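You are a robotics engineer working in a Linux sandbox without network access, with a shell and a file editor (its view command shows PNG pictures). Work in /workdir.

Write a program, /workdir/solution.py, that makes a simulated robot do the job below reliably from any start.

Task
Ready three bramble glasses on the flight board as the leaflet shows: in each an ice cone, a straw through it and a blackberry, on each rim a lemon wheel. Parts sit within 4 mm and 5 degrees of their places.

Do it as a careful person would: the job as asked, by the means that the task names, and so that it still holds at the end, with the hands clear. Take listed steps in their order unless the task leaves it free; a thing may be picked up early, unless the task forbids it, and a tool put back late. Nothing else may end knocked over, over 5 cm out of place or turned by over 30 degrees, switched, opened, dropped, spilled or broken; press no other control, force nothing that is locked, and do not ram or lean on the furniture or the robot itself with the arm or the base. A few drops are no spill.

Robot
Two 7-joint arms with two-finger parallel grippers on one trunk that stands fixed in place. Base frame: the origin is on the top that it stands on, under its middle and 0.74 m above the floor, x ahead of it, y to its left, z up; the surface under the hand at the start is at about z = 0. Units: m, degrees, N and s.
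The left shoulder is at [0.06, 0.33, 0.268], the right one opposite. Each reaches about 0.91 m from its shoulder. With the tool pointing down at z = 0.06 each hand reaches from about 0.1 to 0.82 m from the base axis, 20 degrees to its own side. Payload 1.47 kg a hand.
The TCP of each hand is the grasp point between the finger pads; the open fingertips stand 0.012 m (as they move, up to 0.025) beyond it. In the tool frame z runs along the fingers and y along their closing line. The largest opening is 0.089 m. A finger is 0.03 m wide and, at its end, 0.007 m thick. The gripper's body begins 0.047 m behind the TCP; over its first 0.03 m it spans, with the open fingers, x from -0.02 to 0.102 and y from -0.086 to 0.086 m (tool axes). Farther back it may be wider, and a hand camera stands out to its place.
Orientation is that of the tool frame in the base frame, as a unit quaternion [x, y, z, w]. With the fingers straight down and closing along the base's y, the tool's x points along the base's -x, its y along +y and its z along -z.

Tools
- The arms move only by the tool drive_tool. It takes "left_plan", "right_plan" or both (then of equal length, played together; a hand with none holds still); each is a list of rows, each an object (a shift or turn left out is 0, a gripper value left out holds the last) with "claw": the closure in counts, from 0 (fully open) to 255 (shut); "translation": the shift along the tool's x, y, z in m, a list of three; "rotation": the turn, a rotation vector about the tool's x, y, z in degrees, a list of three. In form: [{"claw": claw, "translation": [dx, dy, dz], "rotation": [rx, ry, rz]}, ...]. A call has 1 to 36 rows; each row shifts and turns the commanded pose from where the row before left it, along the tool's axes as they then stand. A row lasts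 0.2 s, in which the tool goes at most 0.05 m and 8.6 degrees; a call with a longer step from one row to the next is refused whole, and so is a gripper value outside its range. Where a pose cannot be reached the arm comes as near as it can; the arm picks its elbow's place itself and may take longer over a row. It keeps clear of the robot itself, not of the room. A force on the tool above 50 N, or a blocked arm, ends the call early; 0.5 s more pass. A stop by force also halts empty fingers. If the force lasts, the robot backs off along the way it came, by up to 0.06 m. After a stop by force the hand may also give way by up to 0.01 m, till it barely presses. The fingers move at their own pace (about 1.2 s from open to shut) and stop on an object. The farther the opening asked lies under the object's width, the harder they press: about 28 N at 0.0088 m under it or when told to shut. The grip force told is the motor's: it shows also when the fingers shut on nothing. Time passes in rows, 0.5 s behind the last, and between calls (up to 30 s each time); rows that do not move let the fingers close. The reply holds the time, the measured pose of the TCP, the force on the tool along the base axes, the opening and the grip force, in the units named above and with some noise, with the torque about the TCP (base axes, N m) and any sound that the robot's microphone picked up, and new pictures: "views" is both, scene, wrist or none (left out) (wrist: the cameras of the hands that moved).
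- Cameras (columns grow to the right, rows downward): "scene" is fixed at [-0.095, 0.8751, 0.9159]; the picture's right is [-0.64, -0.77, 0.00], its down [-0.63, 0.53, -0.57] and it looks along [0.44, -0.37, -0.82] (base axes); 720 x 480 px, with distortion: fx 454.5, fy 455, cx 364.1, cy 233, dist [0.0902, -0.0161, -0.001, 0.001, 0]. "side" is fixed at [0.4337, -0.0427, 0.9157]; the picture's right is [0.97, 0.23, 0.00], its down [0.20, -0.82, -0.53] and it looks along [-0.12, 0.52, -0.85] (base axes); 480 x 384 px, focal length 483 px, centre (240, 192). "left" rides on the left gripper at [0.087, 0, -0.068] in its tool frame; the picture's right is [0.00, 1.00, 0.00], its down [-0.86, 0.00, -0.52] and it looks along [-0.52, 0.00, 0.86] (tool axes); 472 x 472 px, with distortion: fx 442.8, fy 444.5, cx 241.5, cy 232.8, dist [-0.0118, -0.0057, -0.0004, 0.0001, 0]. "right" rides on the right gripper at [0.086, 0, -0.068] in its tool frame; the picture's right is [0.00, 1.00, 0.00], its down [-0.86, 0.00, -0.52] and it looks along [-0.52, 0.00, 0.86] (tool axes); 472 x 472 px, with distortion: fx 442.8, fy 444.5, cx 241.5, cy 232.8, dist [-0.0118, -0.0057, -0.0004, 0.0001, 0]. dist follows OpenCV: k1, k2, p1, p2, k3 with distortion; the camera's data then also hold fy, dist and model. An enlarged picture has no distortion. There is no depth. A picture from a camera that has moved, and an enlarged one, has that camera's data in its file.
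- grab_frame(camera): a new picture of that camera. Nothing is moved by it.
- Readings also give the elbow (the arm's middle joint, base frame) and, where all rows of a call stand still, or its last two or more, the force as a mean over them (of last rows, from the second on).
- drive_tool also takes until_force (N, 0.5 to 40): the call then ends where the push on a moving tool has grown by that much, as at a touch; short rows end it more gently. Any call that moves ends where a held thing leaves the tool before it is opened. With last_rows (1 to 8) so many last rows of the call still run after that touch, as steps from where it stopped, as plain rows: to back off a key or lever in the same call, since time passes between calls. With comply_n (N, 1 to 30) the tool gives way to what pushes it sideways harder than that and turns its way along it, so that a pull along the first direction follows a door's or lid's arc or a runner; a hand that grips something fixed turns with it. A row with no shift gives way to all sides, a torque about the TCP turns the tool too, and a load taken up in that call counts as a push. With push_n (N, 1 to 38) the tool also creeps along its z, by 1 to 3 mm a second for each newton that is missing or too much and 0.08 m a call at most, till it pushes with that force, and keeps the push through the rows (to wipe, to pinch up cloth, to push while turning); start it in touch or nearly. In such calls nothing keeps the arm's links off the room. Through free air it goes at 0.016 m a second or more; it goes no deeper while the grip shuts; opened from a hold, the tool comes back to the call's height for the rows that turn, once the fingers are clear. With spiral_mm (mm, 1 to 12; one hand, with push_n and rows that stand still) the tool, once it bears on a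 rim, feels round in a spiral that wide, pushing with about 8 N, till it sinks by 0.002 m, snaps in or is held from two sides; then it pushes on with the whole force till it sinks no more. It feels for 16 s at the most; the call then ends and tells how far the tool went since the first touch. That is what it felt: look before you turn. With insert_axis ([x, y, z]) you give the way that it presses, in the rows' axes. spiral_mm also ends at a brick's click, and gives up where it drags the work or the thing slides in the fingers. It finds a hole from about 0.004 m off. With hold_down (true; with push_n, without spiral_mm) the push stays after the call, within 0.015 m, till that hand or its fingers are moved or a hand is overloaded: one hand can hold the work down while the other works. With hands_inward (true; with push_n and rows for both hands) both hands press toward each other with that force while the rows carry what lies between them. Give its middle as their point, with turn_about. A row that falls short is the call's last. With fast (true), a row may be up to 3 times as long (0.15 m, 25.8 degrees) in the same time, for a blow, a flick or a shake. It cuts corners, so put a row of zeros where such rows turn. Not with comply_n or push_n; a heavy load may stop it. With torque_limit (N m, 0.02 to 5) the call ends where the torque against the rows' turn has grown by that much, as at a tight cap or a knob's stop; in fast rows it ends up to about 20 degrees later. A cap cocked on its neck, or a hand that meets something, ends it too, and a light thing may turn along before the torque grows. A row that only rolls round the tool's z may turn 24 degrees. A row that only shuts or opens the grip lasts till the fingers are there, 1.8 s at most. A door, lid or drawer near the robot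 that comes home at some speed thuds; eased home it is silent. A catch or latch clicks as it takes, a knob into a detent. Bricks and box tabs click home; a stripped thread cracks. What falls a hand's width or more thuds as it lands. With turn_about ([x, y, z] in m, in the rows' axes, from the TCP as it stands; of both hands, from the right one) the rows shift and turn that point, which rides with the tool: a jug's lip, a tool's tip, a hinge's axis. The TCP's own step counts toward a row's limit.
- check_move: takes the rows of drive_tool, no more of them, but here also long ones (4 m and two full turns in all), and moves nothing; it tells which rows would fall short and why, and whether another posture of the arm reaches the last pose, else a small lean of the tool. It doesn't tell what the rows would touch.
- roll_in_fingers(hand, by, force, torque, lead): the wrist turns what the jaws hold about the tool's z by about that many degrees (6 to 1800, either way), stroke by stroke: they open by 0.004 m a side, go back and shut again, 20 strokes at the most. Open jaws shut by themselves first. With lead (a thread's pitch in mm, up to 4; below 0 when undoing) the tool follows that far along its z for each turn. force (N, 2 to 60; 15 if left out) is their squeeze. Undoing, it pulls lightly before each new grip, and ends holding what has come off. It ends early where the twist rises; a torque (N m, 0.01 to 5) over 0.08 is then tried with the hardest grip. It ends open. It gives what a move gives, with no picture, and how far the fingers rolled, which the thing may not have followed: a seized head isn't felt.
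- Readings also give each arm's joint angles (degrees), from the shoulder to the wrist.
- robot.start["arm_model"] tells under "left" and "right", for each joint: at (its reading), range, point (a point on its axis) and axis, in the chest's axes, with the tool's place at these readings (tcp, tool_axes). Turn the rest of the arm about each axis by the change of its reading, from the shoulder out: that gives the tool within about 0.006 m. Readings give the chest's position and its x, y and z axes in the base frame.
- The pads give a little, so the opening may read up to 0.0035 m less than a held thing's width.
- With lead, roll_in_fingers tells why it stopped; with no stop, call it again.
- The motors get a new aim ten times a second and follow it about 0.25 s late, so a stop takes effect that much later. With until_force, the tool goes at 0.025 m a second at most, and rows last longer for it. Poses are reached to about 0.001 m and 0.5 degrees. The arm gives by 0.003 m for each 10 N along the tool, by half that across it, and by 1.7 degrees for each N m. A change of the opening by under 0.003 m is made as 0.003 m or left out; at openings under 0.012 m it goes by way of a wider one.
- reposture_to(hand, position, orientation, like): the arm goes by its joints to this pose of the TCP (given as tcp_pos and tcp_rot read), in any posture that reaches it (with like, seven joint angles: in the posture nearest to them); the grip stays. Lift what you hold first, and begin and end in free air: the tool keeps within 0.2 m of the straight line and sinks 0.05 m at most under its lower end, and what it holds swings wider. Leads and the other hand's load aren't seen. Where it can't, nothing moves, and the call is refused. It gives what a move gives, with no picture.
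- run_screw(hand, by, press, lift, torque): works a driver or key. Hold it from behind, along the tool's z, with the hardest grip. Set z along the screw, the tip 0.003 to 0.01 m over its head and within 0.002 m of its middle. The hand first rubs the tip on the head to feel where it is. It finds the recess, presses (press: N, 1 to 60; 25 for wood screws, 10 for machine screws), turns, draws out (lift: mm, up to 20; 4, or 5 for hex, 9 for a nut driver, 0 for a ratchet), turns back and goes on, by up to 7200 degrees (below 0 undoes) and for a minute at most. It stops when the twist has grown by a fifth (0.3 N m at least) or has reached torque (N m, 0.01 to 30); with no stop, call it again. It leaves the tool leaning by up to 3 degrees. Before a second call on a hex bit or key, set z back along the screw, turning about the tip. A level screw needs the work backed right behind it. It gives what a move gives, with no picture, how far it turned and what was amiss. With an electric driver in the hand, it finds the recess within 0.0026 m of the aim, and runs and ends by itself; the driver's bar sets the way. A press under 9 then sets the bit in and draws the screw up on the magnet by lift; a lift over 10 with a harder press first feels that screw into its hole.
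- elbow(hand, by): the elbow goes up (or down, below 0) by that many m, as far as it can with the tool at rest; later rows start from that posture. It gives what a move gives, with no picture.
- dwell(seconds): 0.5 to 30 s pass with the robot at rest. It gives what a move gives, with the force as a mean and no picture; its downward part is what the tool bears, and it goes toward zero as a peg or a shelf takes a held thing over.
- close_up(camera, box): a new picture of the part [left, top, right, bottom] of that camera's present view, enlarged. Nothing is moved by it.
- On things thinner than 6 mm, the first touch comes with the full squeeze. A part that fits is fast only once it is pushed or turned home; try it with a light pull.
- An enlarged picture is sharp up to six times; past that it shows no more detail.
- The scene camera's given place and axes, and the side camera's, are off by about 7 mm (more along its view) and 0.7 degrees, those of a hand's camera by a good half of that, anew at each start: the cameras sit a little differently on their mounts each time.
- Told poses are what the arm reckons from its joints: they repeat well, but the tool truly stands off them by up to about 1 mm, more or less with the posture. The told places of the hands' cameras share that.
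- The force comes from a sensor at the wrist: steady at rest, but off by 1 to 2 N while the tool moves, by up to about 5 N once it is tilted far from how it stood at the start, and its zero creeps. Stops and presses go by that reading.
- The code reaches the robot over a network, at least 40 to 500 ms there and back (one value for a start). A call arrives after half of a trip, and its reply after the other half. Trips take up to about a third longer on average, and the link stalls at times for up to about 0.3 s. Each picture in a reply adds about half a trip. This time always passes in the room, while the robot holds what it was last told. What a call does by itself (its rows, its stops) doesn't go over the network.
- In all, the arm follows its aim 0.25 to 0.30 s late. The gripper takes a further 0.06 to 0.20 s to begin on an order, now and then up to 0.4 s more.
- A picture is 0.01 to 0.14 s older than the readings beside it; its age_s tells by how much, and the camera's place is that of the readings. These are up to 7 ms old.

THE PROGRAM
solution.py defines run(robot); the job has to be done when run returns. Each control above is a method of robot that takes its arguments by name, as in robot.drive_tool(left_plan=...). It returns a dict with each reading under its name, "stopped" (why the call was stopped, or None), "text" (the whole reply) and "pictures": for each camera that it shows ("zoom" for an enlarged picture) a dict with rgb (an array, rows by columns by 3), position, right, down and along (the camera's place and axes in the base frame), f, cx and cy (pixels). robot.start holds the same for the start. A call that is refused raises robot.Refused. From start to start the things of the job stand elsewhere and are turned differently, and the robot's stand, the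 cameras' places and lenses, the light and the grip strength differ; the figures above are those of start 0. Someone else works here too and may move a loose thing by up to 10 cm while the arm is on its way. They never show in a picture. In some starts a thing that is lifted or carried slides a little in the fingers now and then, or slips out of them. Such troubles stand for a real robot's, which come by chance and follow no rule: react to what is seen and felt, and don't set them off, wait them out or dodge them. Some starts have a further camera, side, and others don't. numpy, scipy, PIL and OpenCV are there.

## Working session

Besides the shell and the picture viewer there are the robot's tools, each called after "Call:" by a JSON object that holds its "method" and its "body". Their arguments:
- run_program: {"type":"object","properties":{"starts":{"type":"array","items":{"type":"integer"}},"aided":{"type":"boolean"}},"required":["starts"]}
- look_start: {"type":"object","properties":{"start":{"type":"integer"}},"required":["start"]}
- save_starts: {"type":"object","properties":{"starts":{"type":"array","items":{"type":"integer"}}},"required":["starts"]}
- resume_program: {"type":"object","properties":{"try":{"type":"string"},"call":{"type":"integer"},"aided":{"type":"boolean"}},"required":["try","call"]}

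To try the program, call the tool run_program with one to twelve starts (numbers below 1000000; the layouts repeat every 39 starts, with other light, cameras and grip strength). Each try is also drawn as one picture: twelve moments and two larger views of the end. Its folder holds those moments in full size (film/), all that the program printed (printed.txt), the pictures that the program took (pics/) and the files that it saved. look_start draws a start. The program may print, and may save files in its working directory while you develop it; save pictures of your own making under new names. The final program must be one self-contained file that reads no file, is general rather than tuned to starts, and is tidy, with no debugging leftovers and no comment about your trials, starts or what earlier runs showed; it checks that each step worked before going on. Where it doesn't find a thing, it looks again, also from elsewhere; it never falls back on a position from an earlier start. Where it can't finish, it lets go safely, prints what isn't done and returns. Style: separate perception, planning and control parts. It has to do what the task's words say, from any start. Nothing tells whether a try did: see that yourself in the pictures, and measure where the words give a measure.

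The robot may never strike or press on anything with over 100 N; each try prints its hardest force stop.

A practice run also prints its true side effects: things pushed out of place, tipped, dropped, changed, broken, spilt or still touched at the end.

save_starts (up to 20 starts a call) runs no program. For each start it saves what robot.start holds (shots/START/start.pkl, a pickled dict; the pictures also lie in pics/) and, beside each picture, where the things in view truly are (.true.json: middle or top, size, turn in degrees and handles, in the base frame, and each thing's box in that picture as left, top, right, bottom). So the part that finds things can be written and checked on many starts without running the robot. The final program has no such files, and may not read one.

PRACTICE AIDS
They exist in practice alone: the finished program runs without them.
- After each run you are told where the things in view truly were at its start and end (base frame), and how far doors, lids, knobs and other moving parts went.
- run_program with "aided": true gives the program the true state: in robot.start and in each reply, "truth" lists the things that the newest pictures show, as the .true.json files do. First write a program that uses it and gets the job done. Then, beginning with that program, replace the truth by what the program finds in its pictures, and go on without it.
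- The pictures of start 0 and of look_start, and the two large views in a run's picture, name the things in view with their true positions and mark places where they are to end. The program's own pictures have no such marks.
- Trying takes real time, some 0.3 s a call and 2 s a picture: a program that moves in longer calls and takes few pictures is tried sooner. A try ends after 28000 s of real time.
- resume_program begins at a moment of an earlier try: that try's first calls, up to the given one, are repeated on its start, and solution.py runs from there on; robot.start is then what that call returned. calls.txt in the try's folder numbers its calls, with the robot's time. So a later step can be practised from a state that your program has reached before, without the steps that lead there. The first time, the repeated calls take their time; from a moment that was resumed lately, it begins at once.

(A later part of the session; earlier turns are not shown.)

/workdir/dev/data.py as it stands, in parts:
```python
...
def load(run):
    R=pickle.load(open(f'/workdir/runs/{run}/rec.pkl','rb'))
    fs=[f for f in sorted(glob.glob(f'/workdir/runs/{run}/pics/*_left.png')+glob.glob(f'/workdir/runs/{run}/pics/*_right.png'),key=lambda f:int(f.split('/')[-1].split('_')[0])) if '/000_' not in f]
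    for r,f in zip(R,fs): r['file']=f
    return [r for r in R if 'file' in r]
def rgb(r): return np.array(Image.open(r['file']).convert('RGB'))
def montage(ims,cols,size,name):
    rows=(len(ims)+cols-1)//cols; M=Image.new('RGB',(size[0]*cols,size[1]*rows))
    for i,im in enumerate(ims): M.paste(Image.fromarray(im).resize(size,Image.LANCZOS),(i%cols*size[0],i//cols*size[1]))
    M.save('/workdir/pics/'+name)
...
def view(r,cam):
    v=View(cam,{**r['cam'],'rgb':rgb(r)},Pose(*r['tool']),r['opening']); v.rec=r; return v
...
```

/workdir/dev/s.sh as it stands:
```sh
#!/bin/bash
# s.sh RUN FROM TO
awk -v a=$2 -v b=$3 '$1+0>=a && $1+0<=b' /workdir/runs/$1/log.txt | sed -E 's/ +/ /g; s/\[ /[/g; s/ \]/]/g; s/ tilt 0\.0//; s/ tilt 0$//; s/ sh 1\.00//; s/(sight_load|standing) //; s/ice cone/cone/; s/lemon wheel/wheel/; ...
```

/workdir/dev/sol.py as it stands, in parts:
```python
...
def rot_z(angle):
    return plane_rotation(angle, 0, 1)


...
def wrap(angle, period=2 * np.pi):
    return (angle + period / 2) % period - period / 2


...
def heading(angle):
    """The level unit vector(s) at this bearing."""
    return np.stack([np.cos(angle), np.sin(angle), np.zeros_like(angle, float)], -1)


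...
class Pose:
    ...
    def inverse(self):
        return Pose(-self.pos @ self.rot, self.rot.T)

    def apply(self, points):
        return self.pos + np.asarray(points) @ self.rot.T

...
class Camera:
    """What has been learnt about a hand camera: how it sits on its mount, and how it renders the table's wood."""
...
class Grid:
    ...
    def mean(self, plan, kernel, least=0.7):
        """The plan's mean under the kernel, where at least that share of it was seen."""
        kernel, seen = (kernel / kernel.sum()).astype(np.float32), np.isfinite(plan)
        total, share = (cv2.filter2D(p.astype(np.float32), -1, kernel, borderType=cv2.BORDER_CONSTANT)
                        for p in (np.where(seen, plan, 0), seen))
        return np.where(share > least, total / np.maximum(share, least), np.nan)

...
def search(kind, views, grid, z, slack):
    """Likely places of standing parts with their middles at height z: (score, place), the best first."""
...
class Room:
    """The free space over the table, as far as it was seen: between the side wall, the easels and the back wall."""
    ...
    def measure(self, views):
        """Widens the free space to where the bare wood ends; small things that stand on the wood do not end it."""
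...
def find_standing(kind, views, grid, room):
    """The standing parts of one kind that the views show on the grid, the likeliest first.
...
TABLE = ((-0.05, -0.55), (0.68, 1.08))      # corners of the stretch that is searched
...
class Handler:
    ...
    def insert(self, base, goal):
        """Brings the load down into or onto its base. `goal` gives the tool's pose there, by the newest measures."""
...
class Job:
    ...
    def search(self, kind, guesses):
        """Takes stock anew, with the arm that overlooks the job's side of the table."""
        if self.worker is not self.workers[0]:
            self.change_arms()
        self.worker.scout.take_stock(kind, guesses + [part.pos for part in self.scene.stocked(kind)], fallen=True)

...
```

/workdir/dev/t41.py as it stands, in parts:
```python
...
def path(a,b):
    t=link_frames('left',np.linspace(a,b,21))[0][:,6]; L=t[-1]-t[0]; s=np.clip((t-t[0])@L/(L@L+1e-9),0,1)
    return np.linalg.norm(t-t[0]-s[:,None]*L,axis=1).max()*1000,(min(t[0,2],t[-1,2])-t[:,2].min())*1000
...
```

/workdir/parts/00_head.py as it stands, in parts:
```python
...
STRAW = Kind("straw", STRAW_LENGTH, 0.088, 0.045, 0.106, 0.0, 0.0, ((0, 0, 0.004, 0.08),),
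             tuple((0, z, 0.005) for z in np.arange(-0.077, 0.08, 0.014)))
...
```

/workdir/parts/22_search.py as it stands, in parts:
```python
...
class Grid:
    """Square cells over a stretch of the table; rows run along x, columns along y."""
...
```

```bash
cd /workdir && cat > dev/t47.py <<'P'
import re,glob,sys,pickle,numpy as np
np.set_printoptions(precision=1,suppress=True,linewidth=200)
A=[];GL=[]
for r in sorted(sum([glob.glob('/workdir/runs/%s*'%a) for a in sys.argv[1:]],[])):
    L=open(r+'/log.txt').read().split('\n')
    vec=lambda s:np.array([float(x) for x in s.split()])[:2]
    seq=[];first=None;k=0;per={}
    for l in L:
        if '== glass' in l: k+=1
        if '== ice' in l: break
        m=re.search(r'(insert|inspect) standing flight board q (\S+) sh (\S+)( UNC\w+)? moved \[([^\]]*)\].*ERR \[([^\]]*)\]',l)
        if m:
            if first is None: first=vec(m.group(6))-vec(m.group(5))
            if m.group(1)=='inspect' and not m.group(4): per[k]=vec(m.group(6))
        m=re.search(r'inspect freely glass.*ERR \[([^\]]*)\]',l)
        if m: GL.append(vec(m.group(1)))
    if len(per)>=3: A.append([first]+[per[k] for k in sorted(per)[:3]]); print(r[-11:],*A[-1])
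A=np.array(A); print('rms',np.sqrt((A**2).mean((0,2))),'glass',np.sqrt((np.array(GL)**2).mean()))
P
python3 dev/t47.py 061 065 066 068; sed -n 60,265p parts/23_fit.py
```

```text
061_start43 [-0.2  0.6] [-0.7 -0. ] [-0.7 -0.3] [-1.4 -0.2]
061_start61 [-0.2  1.3] [-0.1  1.7] [-0.4  1.7] [0.2 1.9]
061_start73 [0.3 0.9] [-0.4 -0. ] [-0.3  0.4] [0.3 0.6]
061_start74 [-0.2 -0.2] [0.2 0.7] [-0.6  0.5] [-0.3  0.5]
065_start11 [-0.2 -0.2] [-0.1 -1.2] [ 0.  -0.5] [-1.3  0.2]
065_start13 [-1.1  0.2] [-1.3  0.7] [-1.1  0.4] [-1.5  1.2]
065_start73 [-0.1  0.9] [-1.2  0.5] [-0.6  0.5] [-0.4  1.2]
065_start74 [ 0.  -0.3] [0.2 0.6] [-0.2  0.3] [-0.6  0.3]
066_start16 [-1.   0.2] [-0.8  1. ] [-0.9  0.8] [-2.   1.2]
066_start18 [ 0.3 -1. ] [ 0.2 -0.5] [ 0.1 -1.1] [1.5 0.3]
066_start19 [ 0.2 -0.3] [ 0.5 -0.1] [-0.9 -0.3] [ 0.5 -1.1]
066_start20 [-0.6  0.1] [-0.9  0.6] [-1.1  0.3] [-1.7  0.5]
066_start21 [-1.  -0.2] [-0.2  0.7] [-0.9  0.6] [0.7 1.2]
066_start23 [ 0.5 -0.4] [ 0.7 -0.7] [-0.6 -0.2] [ 0.6 -0.7]
068_start24 [0.6 0. ] [0.1 0.5] [-0.3  0.9] [0.9 0.5]
068_start25 [0.5 0.7] [0.6 0.2] [0.5 1. ] [0.8 1.7]
068_start27 [0.4 0.2] [ 1.1 -0.1] [-0.   0.5] [-0.6  0.4]
068_start28 [-0.6 -2.2] [ 0.2 -2.5] [ 0.2 -2.9] [-1.1 -1.3]
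068_start29 [-0.4  0.1] [-0.7 -0.1] [-0.2  0.2] [-1.   0.7]
068_start30 [ 1.  -1.2] [ 0.8 -1.4] [ 0.4 -2.1] [-0.6 -0.9]
rms [0.7 0.8 0.8 1. ] glass 0.5344231545396476
    along = pixels[second] - pixels[first]
    length, bend = np.linalg.norm(along, axis=1), np.abs(wrap(bearing(along) - np.roll(bearing(along), 1)))
    ends = np.r_[0, np.cumsum(length / length.sum() + (bend + np.roll(bend, -1)) / (2 * bend.sum()))]
    place = np.interp((np.arange(count) + 0.5) * 2 / count, ends, np.arange(len(ends)))
    edge, share = place.astype(int), (0.1 + 0.8 * (place % 1))[:, None]
    normals = unit(along[edge, ::-1] * [1, -1] + 1e-9)
    return Trace(view, solid[first[edge]] * (1 - share) + solid[second[edge]] * share, normals, cues, weight)


def glass_traces(view, pose):
    lip = (("grey", 1, -LIP_RADIUS), ("grey", -1, LIP_RADIUS))
    traces = [ring_trace(view, pose, circle(RIM_RADIUS, GLASS_HEIGHT / 2 - LIP_RADIUS / 2, 96), lip, 0.3 if pose.tilt > LYING else 1)]
    if pose.tilt > LYING:
        traces.append(silhouette_trace(view, pose, GLASS_SOLID * [0.96, 0.96, 1], (("grey", 0, 0),)))
    return traces


def cone_traces(view, pose):
    """The dark bore, as far as the funnel's lip leaves it in sight; in glare the lip and the top's edge do not show."""
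    if pose.tilt > LYING:
        return [silhouette_trace(view, pose, CONE_SOLID, (("grey", 1, 0), ("grey", 0, 0), ("pale", 1, 0)))]
    top, eye = CONE_HEIGHT / 2, pose.inverse().apply(view.eye().pos)
    mouth = circle(CONE_BORE, top) + at_height(eye, 0) * FUNNEL_DEPTH / max(eye[2] - top + FUNNEL_DEPTH, 0.02)
    mouth[:, :2] *= np.minimum(1, FUNNEL_RADIUS / np.linalg.norm(mouth[:, :2], axis=1, keepdims=True))
    traces = [ring_trace(view, pose, mouth, (("grey", -1, 0),)),
              silhouette_trace(view, pose, CONE_SOLID, (("grey", 0, 0),), 0.4)]
    if not view.glares(pose.apply(circle(CONE_TOP_RADIUS - 0.002, top))):
        traces += [ring_trace(view, pose, circle(FUNNEL_RADIUS, top), (("grey", -1, 0),), 0.6),
                   ring_trace(view, pose, circle(CONE_TOP_RADIUS, top), (("grey", 0, 0),), 0.8)]
    return traces


def straw_traces(view, pose):
    traces = [silhouette_trace(view, pose, STRAW_SOLID, (("magenta", 1, 0), ("purple", 1, 0), ("grey", -1, 0))),
              ring_trace(view, pose, circle(STRAW_BORE, STRAW_LENGTH / 2, 24), (("grey", -1, 0),), 0.5)]
    return traces[:1] if pose.tilt > LYING else traces


def wheel_traces(view, pose):
    if Part(WHEEL, pose).lying:     # its face may glare white, and its rind is lost in the shade
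        face = on_wheel(WHEEL_RADIUS - 0.0005, 64, np.sign(pose.rot[2, 1]) * WHEEL_THICKNESS / 2)
        return [ring_trace(view, pose, face, (("grey", 1, 0),))]
    return [silhouette_trace(view, pose, WHEEL_SOLID, (("gold", 1, 0), ("grey", 0, 0)))]


def berry_traces(view, pose):
    return [silhouette_trace(view, pose, BERRY_SOLID, (("grey", -1, 0),))]


def board_traces(view, pose):
    seats = [ring_trace(view, pose, circle(SEAT_RADIUS, BOARD_TOP / 2) + [k * SEAT_PITCH, 0, 0], (("grey", -1, 0),), 0.5)
             for k in (-1, 0, 1)]
    return seats + [silhouette_trace(view, pose, BOARD_SOLID, (("grey", -1, 0), ("wood", -1, 0)), count=160)]


TRACES = {BOARD: board_traces, GLASS: glass_traces, CONE: cone_traces, STRAW: straw_traces, WHEEL: wheel_traces,
          BERRY: berry_traces}
LEAST_QUALITY = {BOARD: 0.2, GLASS: 0.28, CONE: 0.26, STRAW: 0.42, WHEEL: 0.36, BERRY: 0.35}
LEAST_SHOWN = {BOARD: 0.08, GLASS: 0.15, CONE: 0.2, STRAW: 0.2, WHEEL: 0.2, BERRY: 0.2}
STEEP_ENOUGH = 1.05     # a flatter line of sight shows neither a glass's rim nor a shift on the table well


def slide(direction, spread):
    """A freedom of a fit: a shift, with the spread to expect."""
    return np.r_[np.asarray(direction) * spread, 0, 0, 0]


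def swivel(axis, spread):
    """A freedom of a fit: a turn about an axis through the fit's pivot, with the spread to expect."""
    return np.r_[0, 0, 0, np.asarray(axis) * spread]


def on_table(spread, turn=0.0):
    return [slide((1, 0, 0), spread), slide((0, 1, 0), spread)] + [swivel(UP, turn)] * (turn > 0)


@dataclass
class Fit:
    pose: Pose
    quality: float      # how well the pictures show the outline there, 0 to 1
    shown: float        # the share of the outline that the best picture has in view
    matches: list       # (trace, pixels found, weights)

    def confirms(self, kind):
        return self.shown > LEAST_SHOWN[kind] and self.quality > LEAST_QUALITY[kind]

    def refutes(self, kind):
        """Whether the place is in view and clearly does not show the part."""
        return self.shown > LEAST_SHOWN[kind] and self.quality < 0.65 * LEAST_QUALITY[kind]


def fit_outline(traces_of, views, start, freedoms, searched=3, pivot=None):
    """Moves a pose along its freedoms till its outline lies on the edges in the pictures.

    The first `searched` freedoms are tried out over 2.5 spreads; then each point is drawn to its nearest edge."""
    freedoms, pivot = np.array(freedoms), start.pos if pivot is None else pivot
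    count, searched = len(freedoms), min(searched, len(freedoms))
    views = [view for view in views if view.depth(start.pos) > 0.04]
    if not views:
        return Fit(start, 0.0, 0.0, [])

    def pose_at(x):
        twist = x @ freedoms
        turn = matrix_of(twist[3:])
        return Pose(pivot + twist[:3] + turn @ (start.pos - pivot), turn @ start.rot)

    def linearised(x):
        """The traces at x, and how their pixels move with each freedom (points, freedoms, 2)."""
        traces = [trace for view in views for trace in traces_of(view, pose_at(x))]
        poses = [pose_at(x + 0.01 * e) for e in np.vstack([np.zeros(count), np.eye(count)])]
        pixels = [np.stack([t.view.project(pose.apply(t.points)) for pose in poses], 1) for t in traces]
        return traces, [100 * (p[:, 1:] - p[:, :1]) for p in pixels]

    x, span = np.zeros(count), np.full(searched, 2.5)
    for _ in range(3):
        traces, motions = linearised(x)
        travel = 2 * span * np.percentile(np.linalg.norm(np.concatenate(motions)[:, :searched], axis=2), 90, axis=0)
        pace = max(1.5, (np.prod(travel + 3) / 3000) ** (1 / searched))
        axes = [np.linspace(-s, s, 2 * int(t / pace / 2) + 3) for s, t in zip(span, travel)]
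        trials = np.stack(np.meshgrid(*axes), -1).reshape(-1, searched)
        score = sum(t.weights @ np.nan_to_num(t.responses(pose_at(x), trials @ m[:, :searched], 0.6 + pace / 2), nan=0.15)
                    for t, m in zip(traces, motions)) / sum(t.weights.sum() for t in traces)
        x[:searched] += trials[np.argmax(score - 0.003 * ((x[:searched] + trials) ** 2).sum(1))]
        span = np.minimum(span, [2.5 * (axis[1] - axis[0]) for axis in axes])
        if pace == 1.5:
            break

    steps = np.arange(-7, 7.1, 0.5)
    for windows in ((3.0, 2.5, 2.0), (2.0, 1.6, 1.6), (1.6, 1.3, 1.3, 1.3)):
        traces, motions = linearised(x)
        normals, weights = (np.concatenate([getattr(t, name) for t in traces]) for name in ("normals", "weights"))
        pixels = np.concatenate([t.view.project(pose_at(x).apply(t.points)) for t in traces])
        slopes = np.einsum("nfp,np->nf", np.concatenate(motions), normals)
        raw = np.concatenate([t.responses(pose_at(x), t.normals[:, None] * steps[:, None]) for t in traces])
        response, change = np.nan_to_num(raw), np.zeros(count)
        for window in windows:
            pull = response ** 6 * np.exp(-0.5 * ((steps - (slopes @ change)[:, None]) / window) ** 2)
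            found = (pull @ steps) / (pull.sum(1) + 1e-12)
            trust = weights * pull.max(1) ** (1 / 3) / (1 + ((found - slopes @ change) / window * 2) ** 2) / 0.3 ** 2
            change = np.linalg.solve(slopes.T * trust @ slopes + np.eye(count), slopes.T @ (trust * found) - x)
        x = x + change
    off = np.abs(steps - (slopes @ change)[:, None])
    visible = np.isfinite(raw[:, len(steps) // 2])
    sharpness = (response * (off <= 1)).max(1) - np.average(response, 1, (off >= 3.5) + 1e-9)
    quality = float(sharpness @ (weights * visible) / max(weights @ visible, 1e-6))
    cuts = np.cumsum([len(t.points) for t in traces])[:-1]
    shown = max(part.mean() for part in np.array_split(visible, len(views)))
    return Fit(pose_at(x), quality, float(shown),
               list(zip(traces, np.split(pixels + normals * found[:, None], cuts), np.split(trust * visible, cuts))))


def fit_standing(part, views, spread):
    """Fits a part that stands where it is believed to, give or take about 2.5 times `spread`."""
    turn = {BOARD: 3 * spread, WHEEL: 0.1, BERRY: 0.2}.get(part.kind, 0.03 * part.lying)
    return fit_outline(TRACES[part.kind], views, part.pose, on_table(spread, turn))


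def fit_freely(part, views, spread):
    """Fits a part that may also stand higher or lower, or lean; this takes views from two sides."""
    kind, leans = part.kind, [swivel(axis, 0.04) for axis in np.eye(3)[:2]]
    if kind is STRAW:
        freedoms = on_table(spread) + leans + [slide(UP, 0.002)]
        return fit_outline(straw_traces, views, part.pose, freedoms, 4, part.pose.apply(0.05 * UP))
    turns = {WHEEL: leans + [swivel(UP, 0.1)], BERRY: [swivel(UP, 0.3)]}.get(kind, [])
    rise = slide(UP, 2 * spread if kind is BERRY else spread)
    return fit_outline(TRACES[kind], views, part.pose, on_table(spread) + [rise] + turns)


def grip_axes(tool):
    """The level direction in the plane of the pads, and the closing line."""
    return unit(np.cross(tool.rot[:, 1], UP)), tool.rot[:, 1]


def fit_gripped(part, view):
    """Fits a part that the fingers have closed on, while it still rests where it stood."""
    along, across = grip_axes(view.tool)
    if part.kind is STRAW:
        freedoms = [swivel(across, 0.02), swivel(along, 0.006), slide(across, 0.0005)]
        return fit_outline(straw_traces, [view], part.pose, freedoms, pivot=part.pose.apply(-STRAW_LENGTH / 2 * UP))
    freedoms = [slide(across, 0.001)] + [slide(along, 0.001)] * bool(view.slant(part.pos) < STEEP_ENOUGH)
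    return fit_outline(TRACES[part.kind], [view], part.pose, freedoms)


def fit_held(part, view):
    """Fits a carried part: it may have slid, but not upward, and a straw may have swung between the pads.

    One picture does not tell how far off a small part is, so that gets only one freedom in the plane of the pads."""
    along, across = grip_axes(view.tool)
    down, level, sideways = slide(UP, 0.003), slide(along, 0.0006), slide(across, 0.0007)
    if part.lying and part.kind is not BERRY:
        choices = [[sideways]]
    elif part.kind is STRAW:
        end_in_sight = view.shows(part.pose.apply(-STRAW_LENGTH / 2 * UP))
        swings = [swivel(across, 0.025)] * bool(end_in_sight) + [swivel(along, 0.006), sideways]
        choices = [[down] + swings, swings]
    elif part.kind is GLASS:
        choices = [[down, level, sideways], [level, sideways]]
    else:
        choices = [[down, sideways], [sideways]] if view.slant(part.pos) > 0.4 else [[sideways]]
    for freedoms in choices:
        fit = fit_outline(TRACES[part.kind], [view], part.pose, freedoms, pivot=view.tool.apply(0.015 * UP))
        if fit.pose.pos[2] < part.pos[2] + 0.0012:
            break
    return fit
```

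```bash
cd /workdir && cat dev/data.py && cat > dev/t48.py <<'P'
import sys; sys.path.insert(0,'/workdir/dev')
import re,glob,pickle
from sol import *
np.set_printoptions(precision=1,suppress=True,linewidth=200)
A=[]
for r in sorted(sum([glob.glob('/workdir/runs/%s*'%a) for a in sys.argv[1:]],[])):
    R=pickle.load(open(r+'/rec.pkl','rb')); first=None; st={}; firsts={}
    for v in R:
        F=v['fits']; b=[f for f in F if f[1]=='flight board']; g=[f for f in F if f[1]=='glass' and f[0]=='fit_freely']
        if b and first is None: first=Pose(*b[0][2])
        if b and g:
            T=[t for t in v['truth'] if t['name']=='flight board'][0]; B=Pose(*b[0][3]); G=g[0][3][0]
            k=round(B.inverse().apply(G)[0]/.11); tg=min([t for t in v['truth'] if t['name']=='serving glass'],key=lambda t:np.linalg.norm(t['centre']-G))
            yaw=B.yaw+wrap(np.radians(T['yaw'])-B.yaw,np.pi); seat=T['centre']+k*.11*heading(yaw); M=rot_z(yaw)
            ge=(G-tg['centre'])@M
            st.setdefault(k,[]).append([((first.apply([k*.11,0,0])-seat)@M-ge)[:2],((B.apply([k*.11,0,0])-seat)@M-ge)[:2],ge[:2]])
    if len(st)==3:
        a=np.array([np.mean(x,0) for x in st.values()])*1000; A.append(a); print(r[-11:],'calib',*a[:,0],' inspect',*a[:,1])
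A=np.array(A); print('rms calib',np.sqrt((A[:,:,0]**2).mean(0)).ravel(),'inspect',np.sqrt((A[:,:,1]**2).mean(0)).ravel(), 'mix',np.sqrt((((A[:,:,1]+A[:,:,0])/2)**2).mean(0)).ravel())
P
python3 dev/t48.py 061 065 066 068
```

```text
import sys,glob,pickle; sys.path.insert(0,'/workdir/dev')
import numpy as np, cv2
from PIL import Image
import os
if os.path.exists("/workdir/pics/m1.png"): os.remove("/workdir/pics/m1.png")
def load(run):
    R=pickle.load(open(f'/workdir/runs/{run}/rec.pkl','rb'))
    fs=[f for f in sorted(glob.glob(f'/workdir/runs/{run}/pics/*_left.png')+glob.glob(f'/workdir/runs/{run}/pics/*_right.png'),key=lambda f:int(f.split('/')[-1].split('_')[0])) if '/000_' not in f]
    for r,f in zip(R,fs): r['file']=f
    return [r for r in R if 'file' in r]
def rgb(r): return np.array(Image.open(r['file']).convert('RGB'))
def montage(ims,cols,size,name):
    rows=(len(ims)+cols-1)//cols; M=Image.new('RGB',(size[0]*cols,size[1]*rows))
    for i,im in enumerate(ims): M.paste(Image.fromarray(im).resize(size,Image.LANCZOS),(i%cols*size[0],i//cols*size[1]))
    M.save('/workdir/pics/'+name)
from sol import *
np.set_printoptions(precision=2,suppress=True,linewidth=170)
NAMES={'serving glass':GLASS,'ice cone':CONE,'purple straw':STRAW,'lemon wheel':WHEEL,'garnish blackberry':BERRY}
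RUNS=['014_start1','016_start35','016_start2','016_start4','016_start7','025_start6','025_start12','025_start22','025_start42']
def view(r,cam):
    v=View(cam,{**r['cam'],'rgb':rgb(r)},Pose(*r['tool']),r['opening']); v.rec=r; return v
def truths(views,kind):
    out=[]
    for v in views:
        for t in v.rec['truth']:
            if (NAMES.get(t['name']) is kind or t['name']==kind) and not any(level_distance(t['centre'],o['centre'])<.005 for o in out): out.append(t)
    return out
def crop(v,p,half,size=120):
    c=v.project(np.array(p)); h=half/v.pixel_size(np.array(p)); k=size/(2*h)
    return cv2.warpAffine(v.rgb*np.where(v.seen>0,1,.5)[...,None].astype(np.float32),np.array([[k,0,size/2-k*c[0]],[0,k,size/2-k*c[1]]]),(size,size),flags=cv2.INTER_CUBIC).clip(0,255).astype(np.uint8)
def overlay(fit,v,half,size=240):
    im=crop(v,fit.pose.pos if not fit.matches else fit.pose.apply(np.concatenate([t.points for t,_,_ in fit.matches]).mean(0)),half,size)
    p=fit.pose.pos if not fit.matches else fit.pose.apply(np.concatenate([t.points for t,_,_ in fit.matches]).mean(0))
    c=v.project(p); k=size/(2*half/v.pixel_size(p))
    for t,px,w in fit.matches:
        if t.view is v:
            for a in (v.project(fit.pose.apply(t.points))-c)*k+size/2:
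                if 0<=a[0]<size-1 and 0<=a[1]<size-1: im[int(round(a[1])),int(round(a[0]))]=(0,255,0); im[int(round(a[1])),min(int(round(a[0]))+1,size-1)]=(0,255,0)
    return im
061_start43 calib [0.3 1. ] [-0.2  0.9] [-0.2 -0. ]  inspect [ 0.4 -0.5] [-0.9  0.2] [-1.6 -0. ]
061_start61 calib [ 0.4 -0.9] [ 0.9 -0.4] [1.5 0.4]  inspect [ 0.8 -1. ] [ 1.4 -0.3] [ 1.9 -0.4]
061_start73 calib [ 0.3 -1.5] [ 0.7 -0.9] [-0.4  0.6]  inspect [-0.5 -0.9] [ 0.  -0.4] [-0.4  0.8]
061_start74 calib [-0.   0.7] [-0.4 -0.6] [-0.6 -0.6]  inspect [0.9 0.6] [ 0.3 -0.2] [ 0.1 -0.8]
065_start11 calib [-0.2 -0.3] [-0.1  0.2] [-0.5 -0.3]  inspect [-1.2 -0.2] [-0.6 -0.1] [-0.3 -0.3]
065_start13 calib [-0.1  0.3] [0.6 0.9] [0.5 0.9]  inspect [-0.3  1.4] [1.1 0.7] [1.6 0.2]
065_start73 calib [ 0.  -1.3] [-0.3 -0.4] [-0.5  0. ]  inspect [-0.8  0.1] [-0.7  0.5] [-0.8  0.7]
065_start74 calib [-0.7  1.3] [-0.  -0.5] [-0.  -1.3]  inspect [0.3 1.2] [ 0.7 -0.1] [ 0.5 -0.8]
066_start16 calib [-0.1 -0.6] [0.5 0.1] [-0.   1.1]  inspect [0.8 0.4] [1.  0.1] [0.9 1.7]
066_start18 calib [-1.3  0.2] [-0.5 -0.2] [-0.5 -0.3]  inspect [-0.9 -0.1] [-0.6  0.1] [ 0.6 -1.1]
066_start19 calib [-0.9  0.4] [-0.5  0.6] [-0.5 -0.3]  inspect [-0.8  0.1] [0.7 1.2] [-1.   0.3]
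066_start20 calib [-0.4 -0.1] [-0.3  0. ] [-0.   0.4]  inspect [0.1 0.3] [0.4 0.5] [0.7 1. ]
066_start21 calib [-0.4 -0.8] [-0.6 -1. ] [-0.5  0.2]  inspect [0.4 0.4] [ 0.2 -0.4] [ 0.8 -0.9]
066_start23 calib [-0.4 -0.1] [-0.6  0. ] [-0.7  0. ]  inspect [-0.5 -0. ] [0.6 0.4] [-0.9  0.6]
068_start24 calib [0.1 0. ] [ 0.  -0.4] [ 0.6 -1.1]  inspect [0.2 0.8] [0.7 0.5] [ 1.1 -1.4]
068_start25 calib [ 0.1 -0.4] [ 0.8 -0.3] [ 0.9 -0.3]  inspect [0.  0.1] [ 1.4 -0.3] [ 1.8 -1. ]
068_start27 calib [-0.  -0.2] [ 0.2 -0. ] [-0.   0.3]  inspect [ 0.3 -0.2] [0.1 0.4] [-0.5  1.2]
068_start28 calib [0.  0.6] [-0.3  0.9] [-0.3  1.3]  inspect [-0.5  0.2] [-0.4  0.4] [0.7 1.4]
068_start29 calib [ 0.6 -1.1] [0.6 0.3] [0.3 1. ]  inspect [0.6 0.2] [1.  0.3] [1.2 0.3]
068_start30 calib [-0.5  0.2] [-0.7  0.4] [-0.2 -0.1]  inspect [-0.5 -0.3] [-0.8  0.3] [ 0.2 -0. ]
rms calib [0.5 0.7 0.5 0.5 0.6 0.7] inspect [0.6 0.6 0.8 0.4 1.  0.9] mix [0.5 0.6 0.6 0.4 0.7 0.7]
```

```bash
cd /workdir && dev/s.sh 068_start30 53 120 150 | grep -v OFFP | grep -E "room|stock|straw|refus|SETB" | head; cat > dev/t49.py <<'P'
from data import *
R=load('068_start30')
S=[r for r in R if 52<r['n']<110 and 'take_stock' in r['tag']]
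print([(r['n'],[t['name'][-5:] for t in r['truth'] if 'straw' in t['name']]) for r in S])
S=[r for r in R if any('straw' in t['name'] for t in r['truth']) and r['n']<580]
print([(r['n'],r['tag']) for r in S])
montage([rgb(r) for r in S[:8]],4,(400,400),'m1.png')
P
cd dev && python3 t49.py
```

```text
 91 SETBACK in travel NoWay the arm finds no way there
 91 SETBACK in travel NoWay the arm finds no way there
 91 SETBACK in travel NoWay the arm finds no way there
 91 stock straw []
 96 stock wheel [[496.0, 196.0, 32.0], [497.0, 151.0, 32.0], [497.0, 106.0, 32.0]]
 100 stock berry [[492.0, -88.0, 13.0], [484.0, 4.0, 13.0], [488.0, -42.0, 13.0]]
 104 room 0.50 0.71 -0.29 mount [3.4 -1.9 -6. 7.7 -6.3 -1.2]
[(56, ['straw', 'straw', 'straw']), (58, ['straw', 'straw', 'straw']), (60, ['straw', 'straw', 'straw']), (62, ['straw', 'straw', 'straw']), (64, ['straw', 'straw', 'straw']), (66, ['straw', 'straw', 'straw']), (68, ['straw', 'straw', 'straw']), (71, ['straw', 'straw', 'straw']), (73, ['straw', 'straw', 'straw']), (75, ['straw', 'straw', 'straw']), (77, ['straw', 'straw', 'straw']), (79, ['straw', 'straw', 'straw']), (81, ['straw', 'straw', 'straw']), (83, ['straw', 'straw', 'straw']), (85, ['straw', 'straw', 'straw']), (87, ['straw', 'straw', 'straw']), (91, ['straw', 'straw', 'straw']), (94, ['straw', 'straw', 'straw']), (96, ['straw', 'straw', 'straw']), (98, ['straw', 'straw', 'straw']), (100, ['straw', 'straw', 'straw'])]
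[(4, 'look_at/find_wall/survey'), (6, 'look_at/sweep/survey'), (8, 'look_at/sweep/survey'), (10, 'look_at/sweep/survey'), (12, 'look_at/sweep/survey'), (14, 'look_at/sweep/survey'), (16, 'look_at/sweep/survey'), (18, 'look_at/sweep/survey'), (20, 'look_at/sweep/survey'), (22, 'look_round_board/survey/run'), (24, 'look_round_board/survey/run'), (26, 'look_round_board/survey/run'), (28, 'look_round_board/survey/run'), (30, 'look_round_board/survey/run'), (32, 'look_at/look_twice/take_stock'), (34, 'look_at/look_twice/take_stock'), (36, 'look_at/look_twice/take_stock'), (38, 'look_at/look_twice/take_stock'), (40, 'look_at/look_twice/take_stock'), (43, 'look_at/look_twice/take_stock'), (46, 'look_at/look_twice/take_stock'), (48, 'look_at/look_twice/take_stock'), (50, 'look_at/look_twice/take_stock'), (52, 'look_at/look_twice/take_stock'), (56, 'look_at/look_twice/take_stock'), (58, 'look_at/look_twice/take_stock'), (60, 'look_at/look_twice/take_stock'), (62, 'look_at/look_twice/take_stock'), (64, 'look_at/look_twice/take_stock'), (66, 'look_at/look_twice/take_stock'), (68, 'look_at/look_twice/take_stock'), (71, 'look_at/look_twice/take_stock'), (73, 'look_at/look_twice/take_stock'), (75, 'look_at/look_twice/take_stock'), (77, 'look_at/look_twice/take_stock'), (79, 'look_at/look_twice/take_stock'), (81, 'look_at/look_twice/take_stock'), (83, 'look_at/look_twice/take_stock'), (85, 'look_at/look_twice/take_stock'), (87, 'look_at/look_twice/take_stock'), (91, 'look_at/look_twice/take_stock'), (94, 'look_at/look_twice/take_stock'), (96, 'look_at/look_twice/take_stock'), (98, 'look_at/look_twice/take_stock'), (100, 'look_at/look_twice/take_stock'), (102, 'look_at/look_twice/survey'), (104, 'look_at/look_twice/survey'), (111, 'approach/take/bring'), (115, 'approach/take/bring'), (121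, 'take/bring/work'), (123, 'take/bring/work'), (126, 'insert/put/bring'), (130, 'insert/put/bring'), (142, 'look_at/look_twice/inspect'), (144, 'look_at/look_twice/inspect'), (164, 'look_at/look_twice/inspect'), (166, 'look_at/look_twice/inspect'), (168, 'look_at/look_twice/inspect'), (170, 'look_at/look_twice/inspect'), (177, 'approach/take/bring'), (181, 'approach/take/bring'), (187, 'take/bring/work'), (189, 'take/bring/work'), (193, 'insert/put/bring'), (197, 'insert/put/bring'), (209, 'look_at/look_twice/inspect'), (211, 'look_at/look_twice/inspect'), (213, 'look_at/look_twice/inspect'), (215, 'look_at/look_twice/inspect'), (222, 'approach/take/bring'), (226, 'approach/take/bring'), (232, 'take/bring/work'), (234, 'take/bring/work'), (238, 'insert/put/bring'), (242, 'insert/put/bring'), (250, 'look_at/look_twice/inspect'), (252, 'look_at/look_twice/inspect'), (273, 'look_at/look_twice/inspect'), (275, 'look_at/look_twice/inspect'), (277, 'look_at/look_twice/inspect'), (279, 'look_at/look_twice/inspect'), (286, 'approach/feel_flats/take'), (290, 'approach/feel_flats/take'), (320, 'approach/take/bring'), (324, 'approach/take/bring'), (330, 'take/bring/work'), (332, 'take/bring/work'), (337, 'insert/put/bring'), (341, 'insert/put/bring'), (352, 'look_at/look_twice/inspect'), (354, 'look_at/look_twice/inspect'), (361, 'approach/feel_flats/take'), (365, 'approach/feel_flats/take'), (395, 'approach/take/bring'), (399, 'approach/take/bring'), (405, 'take/bring/work'), (407, 'take/bring/work'), (412, 'insert/put/bring'), (416, 'insert/put/bring'), (427, 'look_at/look_twice/inspect'), (429, 'look_at/look_twice/inspect'), (436, 'approach/feel_flats/take'), (440, 'approach/feel_flats/take'), (470, 'approach/take/bring'), (474, 'approach/take/bring'), (480, 'take/bring/work'),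 (482, 'take/bring/work'), (485, 'insert/put/bring'), (489, 'insert/put/bring'), (500, 'look_at/look_twice/inspect'), (502, 'look_at/look_twice/inspect'), (509, 'approach/take/bring'), (513, 'approach/take/bring'), (519, 'take/bring/work'), (521, 'take/bring/work'), (524, 'insert/put/bring'), (528, 'insert/put/bring'), (539, 'look_at/look_twice/inspect'), (541, 'look_at/look_twice/inspect'), (544, 'look_at/look_twice/take_stock'), (546, 'look_at/look_twice/take_stock'), (548, 'look_at/look_twice/take_stock'), (550, 'look_at/look_twice/take_stock'), (552, 'look_at/look_twice/take_stock'), (554, 'look_at/look_twice/take_stock'), (556, 'look_at/look_twice/take_stock'), (558, 'look_at/look_twice/take_stock'), (560, 'look_at/look_twice/take_stock'), (562, 'look_at/look_twice/take_stock'), (564, 'look_at/look_twice/take_stock'), (566, 'look_at/look_twice/take_stock'), (569, 'look_at/look_twice/take_stock'), (571, 'look_at/look_twice/take_stock'), (573, 'look_at/look_twice/examine'), (575, 'look_at/look_twice/examine'), (577, 'look_at/look_twice/take_stock'), (579, 'look_at/look_twice/take_stock')]
```

View /workdir/pics/m1.png

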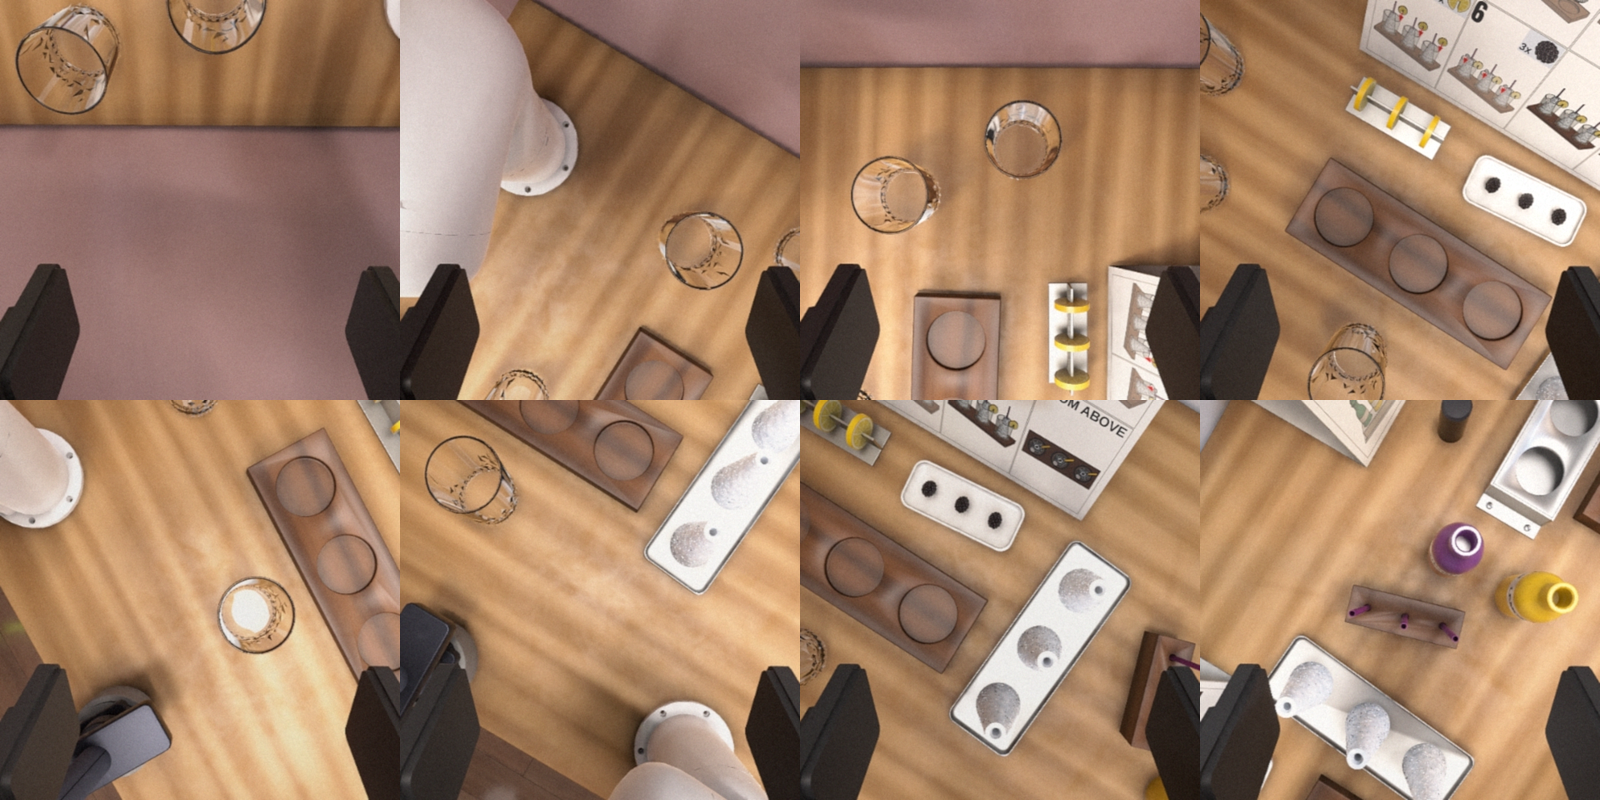

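```bash
cd /workdir && cat parts/22_search.py | sed -n 1,130p; cat > dev/t49.py <<'P'
from data import *
R=load('068_start30')
cam=Camera(); cam.mount=R[-1]['mount'] if R[-1]['side']=='left' else R[60]['mount']; cam.wood=R[60]['wood']
V=[view(r,cam) for r in R if r['n']<=20]
room=Room(); room.measure(V); print('free_x',[(round(y,2),round(np.interp(y,room.YS,room.free_x),3)) for y in np.arange(-.5,-.2,.03)])
print([(round(s,2),p) for s,p in search(STRAW,V,Grid(*TABLE),STRAW.stock_height,.002)][:6])
print([p.pos for p in find_standing(STRAW,V,Grid(*TABLE),room)])
for a in (85,91):
    W=[view(r,cam) for r in R if a-4<=r['n']<=a]
    print(a,[(round(s,2),p) for s,p in search(STRAW,W,Grid(*TABLE),STRAW.stock_height,.002)][:4])
montage([rgb(r) for r in R if 77<=r['n']<=91],4,(300,300),'m1.png')
P
cd dev && python3 t49.py
```

```text
# ======================================================================================
# Perception: searching the table
# ======================================================================================

class Grid:
    """Square cells over a stretch of the table; rows run along x, columns along y."""

    def __init__(self, low, high, cell=0.0015):
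        self.low, self.cell = np.array(low[:2], float), cell
        self.shape = tuple(np.ceil((np.array(high[:2]) - self.low) / cell).astype(int))

    def places(self, index):
        return self.low + self.cell * np.asarray(index)

    def warp(self, view, image, z):
        """The picture as it falls on the level plane at height z."""
        eye = view.eye()
        plane = np.array([[0, self.cell, 0], [self.cell, 0, 0], at_height(self.low, z) - eye.pos]).T
        return cv2.warpPerspective(image, view.lens @ eye.rot.T @ plane, self.shape[::-1], borderValue=np.nan,
                                   flags=cv2.INTER_LINEAR | cv2.WARP_INVERSE_MAP)

    def offsets(self, reach):
        steps = np.arange(-int(reach / self.cell) - 1, int(reach / self.cell) + 2) * self.cell
        return np.meshgrid(steps, steps, indexing="ij")

    def ring(self, inner, outer):
        radius = np.hypot(*self.offsets(outer))
        return (ramp(radius - inner, -self.cell / 2, self.cell / 2) if inner else 1) * ramp(
            radius - outer, self.cell / 2, -self.cell / 2)

    def mean(self, plan, kernel, least=0.7):
        """The plan's mean under the kernel, where at least that share of it was seen."""
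        kernel, seen = (kernel / kernel.sum()).astype(np.float32), np.isfinite(plan)
        total, share = (cv2.filter2D(p.astype(np.float32), -1, kernel, borderType=cv2.BORDER_CONSTANT)
                        for p in (np.where(seen, plan, 0), seen))
        return np.where(share > least, total / np.maximum(share, least), np.nan)

    def ring_mean(self, plan, inner, outer, least=0.7):
        return self.mean(plan, self.ring(inner, outer), least)

    def widest(self, plan, radius):
        """The greatest value within the radius; NaN stays."""
        grown = cv2.dilate(np.nan_to_num(plan, nan=-9.0).astype(np.float32), (self.ring(0, radius) > 0.5).astype(np.uint8))
        return np.where(np.isfinite(plan), grown, np.nan)


def glass_score(grid, view, z):
    """A thin dark ring at the height of the rim."""
    light = grid.warp(view, view.channel("light"), z + GLASS_HEIGHT / 2)
    lines = ramp(-grid.widest(-grid.widest(light, 0.004), 0.004) - light, 0.04, 0.25)
    rim, inside, outside = (grid.ring_mean(lines, RIM_RADIUS + a, RIM_RADIUS + b)
                            for a, b in ((-0.001, 0.001), (-0.006, -0.0035), (0.0035, 0.006)))
    return 1.4 * (rim - (inside + outside) / 2)


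def cone_score(grid, view, z):
    """A grey hole in a pale ring, above a pale body."""
    light, pale = (grid.warp(view, view.channel(name), z + CONE_HEIGHT / 2) for name in ("light", "pale"))
    ring, square = (grid.ring_mean(plan, 0.0072, 0.0095) for plan in (light - 5, (light - 5) ** 2))
    contrast = ring - 1.5 * np.sqrt(np.abs(square - ring ** 2)) - grid.ring_mean(light - 5, 0, 0.0045)
    body = grid.ring_mean(grid.warp(view, view.channel("pale"), z - 0.02), 0, 0.018, 0.4)
    return (ramp(contrast, 0.02, 0.14) * ramp(contrast, 1.3, 0.9) * ramp(grid.ring_mean(pale, 0, 0.0095), 0.6, 0.95)
            * ramp(body, 0.2, 0.6))


def straw_score(grid, view, z):
    """Something thin and purple at every height."""
    thin = []
    for height in z + np.linspace(-0.04, 0.075, 6):
        purple = grid.warp(view, view.channel("purple"), height)
        thin.append(grid.widest(purple - grid.widest(-grid.widest(-purple, 0.008), 0.008), 0.003))
    return 1.3 * np.mean(np.sort(thin, 0)[:4], 0)


def wheel_score(grid, view, z):
    """Yellow at the top of the rind and at the middle, and not much of it all round."""
    top, middle = (grid.warp(view, view.channel("yellow"), z + rise) for rise in (WHEEL_RADIUS - 0.002, 0))
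    return (np.sqrt(np.abs(grid.ring_mean(top, 0, 0.004) * grid.ring_mean(middle, 0, 0.004)))
            * ramp(grid.ring_mean(top, 0, 0.018), 0.05, 0.3) * ramp(grid.ring_mean(middle, 0.027, 0.033), 0.45, 0.25))


def berry_score(grid, view, z):
    """A black spot of its size, with light all round."""
    light = grid.warp(view, view.channel("light"), z)
    darkest = -grid.widest(-grid.ring_mean(light, 0, 0.003), 0.001)
    around = grid.ring(0.0145, 0.0155) > 0.3
    around = -cv2.dilate(np.nan_to_num(-darkest, nan=-9.0).astype(np.float32), around.astype(np.uint8))
    contrast = around - grid.ring_mean(light, 0.004, 0.008, 0.95)
    return ramp(contrast, 0.1, 0.9) * ramp(grid.ring_mean(grid.warp(view, view.channel("purple"), z), 0, 0.008), 0.4, 0.2)


SCORES = {GLASS: glass_score, CONE: cone_score, STRAW: straw_score, WHEEL: wheel_score, BERRY: berry_score}
APART = {GLASS: 0.06, CONE: 0.04, STRAW: 0.02, WHEEL: 0.025, BERRY: 0.017}     # two parts of a kind are, at least


def fused(plans):
    """The mean over the views that show each cell; one view alone counts for less."""
    seen = np.isfinite(plans).sum(0)
    return np.nansum(plans, 0) / (seen + 0.5)


def search(kind, views, grid, z, slack):
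    """Likely places of standing parts with their middles at height z: (score, place), the best first."""
    score = fused([grid.widest(SCORES[kind](grid, view, z), slack) for view in views])
    score = cv2.GaussianBlur(score, (0, 0), max(slack / grid.cell / 2, 0.7))
    found = []
    while len(found) < 10 and score.max() > 0.1:
        index = np.unravel_index(score.argmax(), score.shape)
        found.append((float(score[index]), at_height(grid.places(index), z)))
        cv2.circle(score, (int(index[1]), int(index[0])), int(APART[kind] / grid.cell), 0, -1)
    return found


def search_board(views, grid):
    """The board's likeliest pose, and its score: a brown oblong with bare wood round it."""
    brown, wood = (fused([grid.warp(view, view.channel(name), BOARD_TOP) for view in views]) for name in ("brown", "wood"))
    x, y = grid.offsets(0.2)
    best = (-np.inf, None)
    for yaw in np.radians(np.arange(0.0, 180, 3)):
        out = np.maximum(np.abs(x * np.cos(yaw) + y * np.sin(yaw)) - BOARD_LENGTH / 2,
                         np.abs(y * np.cos(yaw) - x * np.sin(yaw)) - BOARD_WIDTH / 2)
        inside, border = out < 0, (out > 0.003) & (out < 0.02)
        kernel = (inside / inside.sum() - border / border.sum()).astype(np.float32)
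        score = cv2.filter2D((brown - wood / 2).astype(np.float32), -1, kernel)
        index = np.unravel_index(score.argmax(), score.shape)
        if score[index] > best[0]:
            best = (float(score[index]), standing(at_height(grid.places(index), BOARD_TOP / 2), yaw))
    return best


free_x [(np.float64(-0.5), np.float64(0.73)), (np.float64(-0.47), np.float64(0.75)), (np.float64(-0.44), np.float64(0.75)), (np.float64(-0.41), np.float64(0.745)), (np.float64(-0.38), np.float64(0.73)), (np.float64(-0.35), np.float64(0.73)), (np.float64(-0.32), np.float64(0.73)), (np.float64(-0.29), np.float64(0.73)), (np.float64(-0.26), np.float64(0.73)), (np.float64(-0.23), np.float64(0.75))]
[(0.87, array([ 0.45, -0.35,  0.09])), (0.84, array([ 0.41, -0.36,  0.09])), (0.77, array([ 0.37, -0.38,  0.09])), (0.51, array([ 0.42, -0.46,  0.09])), (0.46, array([ 0.39, -0.45,  0.09])), (0.22, array([ 0.41, -0.44,  0.09]))]
[array([ 0.41, -0.36,  0.09]), array([ 0.45, -0.35,  0.09]), array([ 0.37, -0.38,  0.09]), array([ 0.41, -0.46,  0.09])]
85 [(1.04, array([ 0.45, -0.35,  0.09])), (0.82, array([ 0.41, -0.36,  0.09])), (0.65, array([ 0.38, -0.36,  0.09])), (0.26, array([ 0.46, -0.33,  0.09]))]
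91 [(0.86, array([ 0.36, -0.38,  0.09])), (0.43, array([ 0.34, -0.38,  0.09])), (0.23, array([ 0.36, -0.45,  0.09]))]
```

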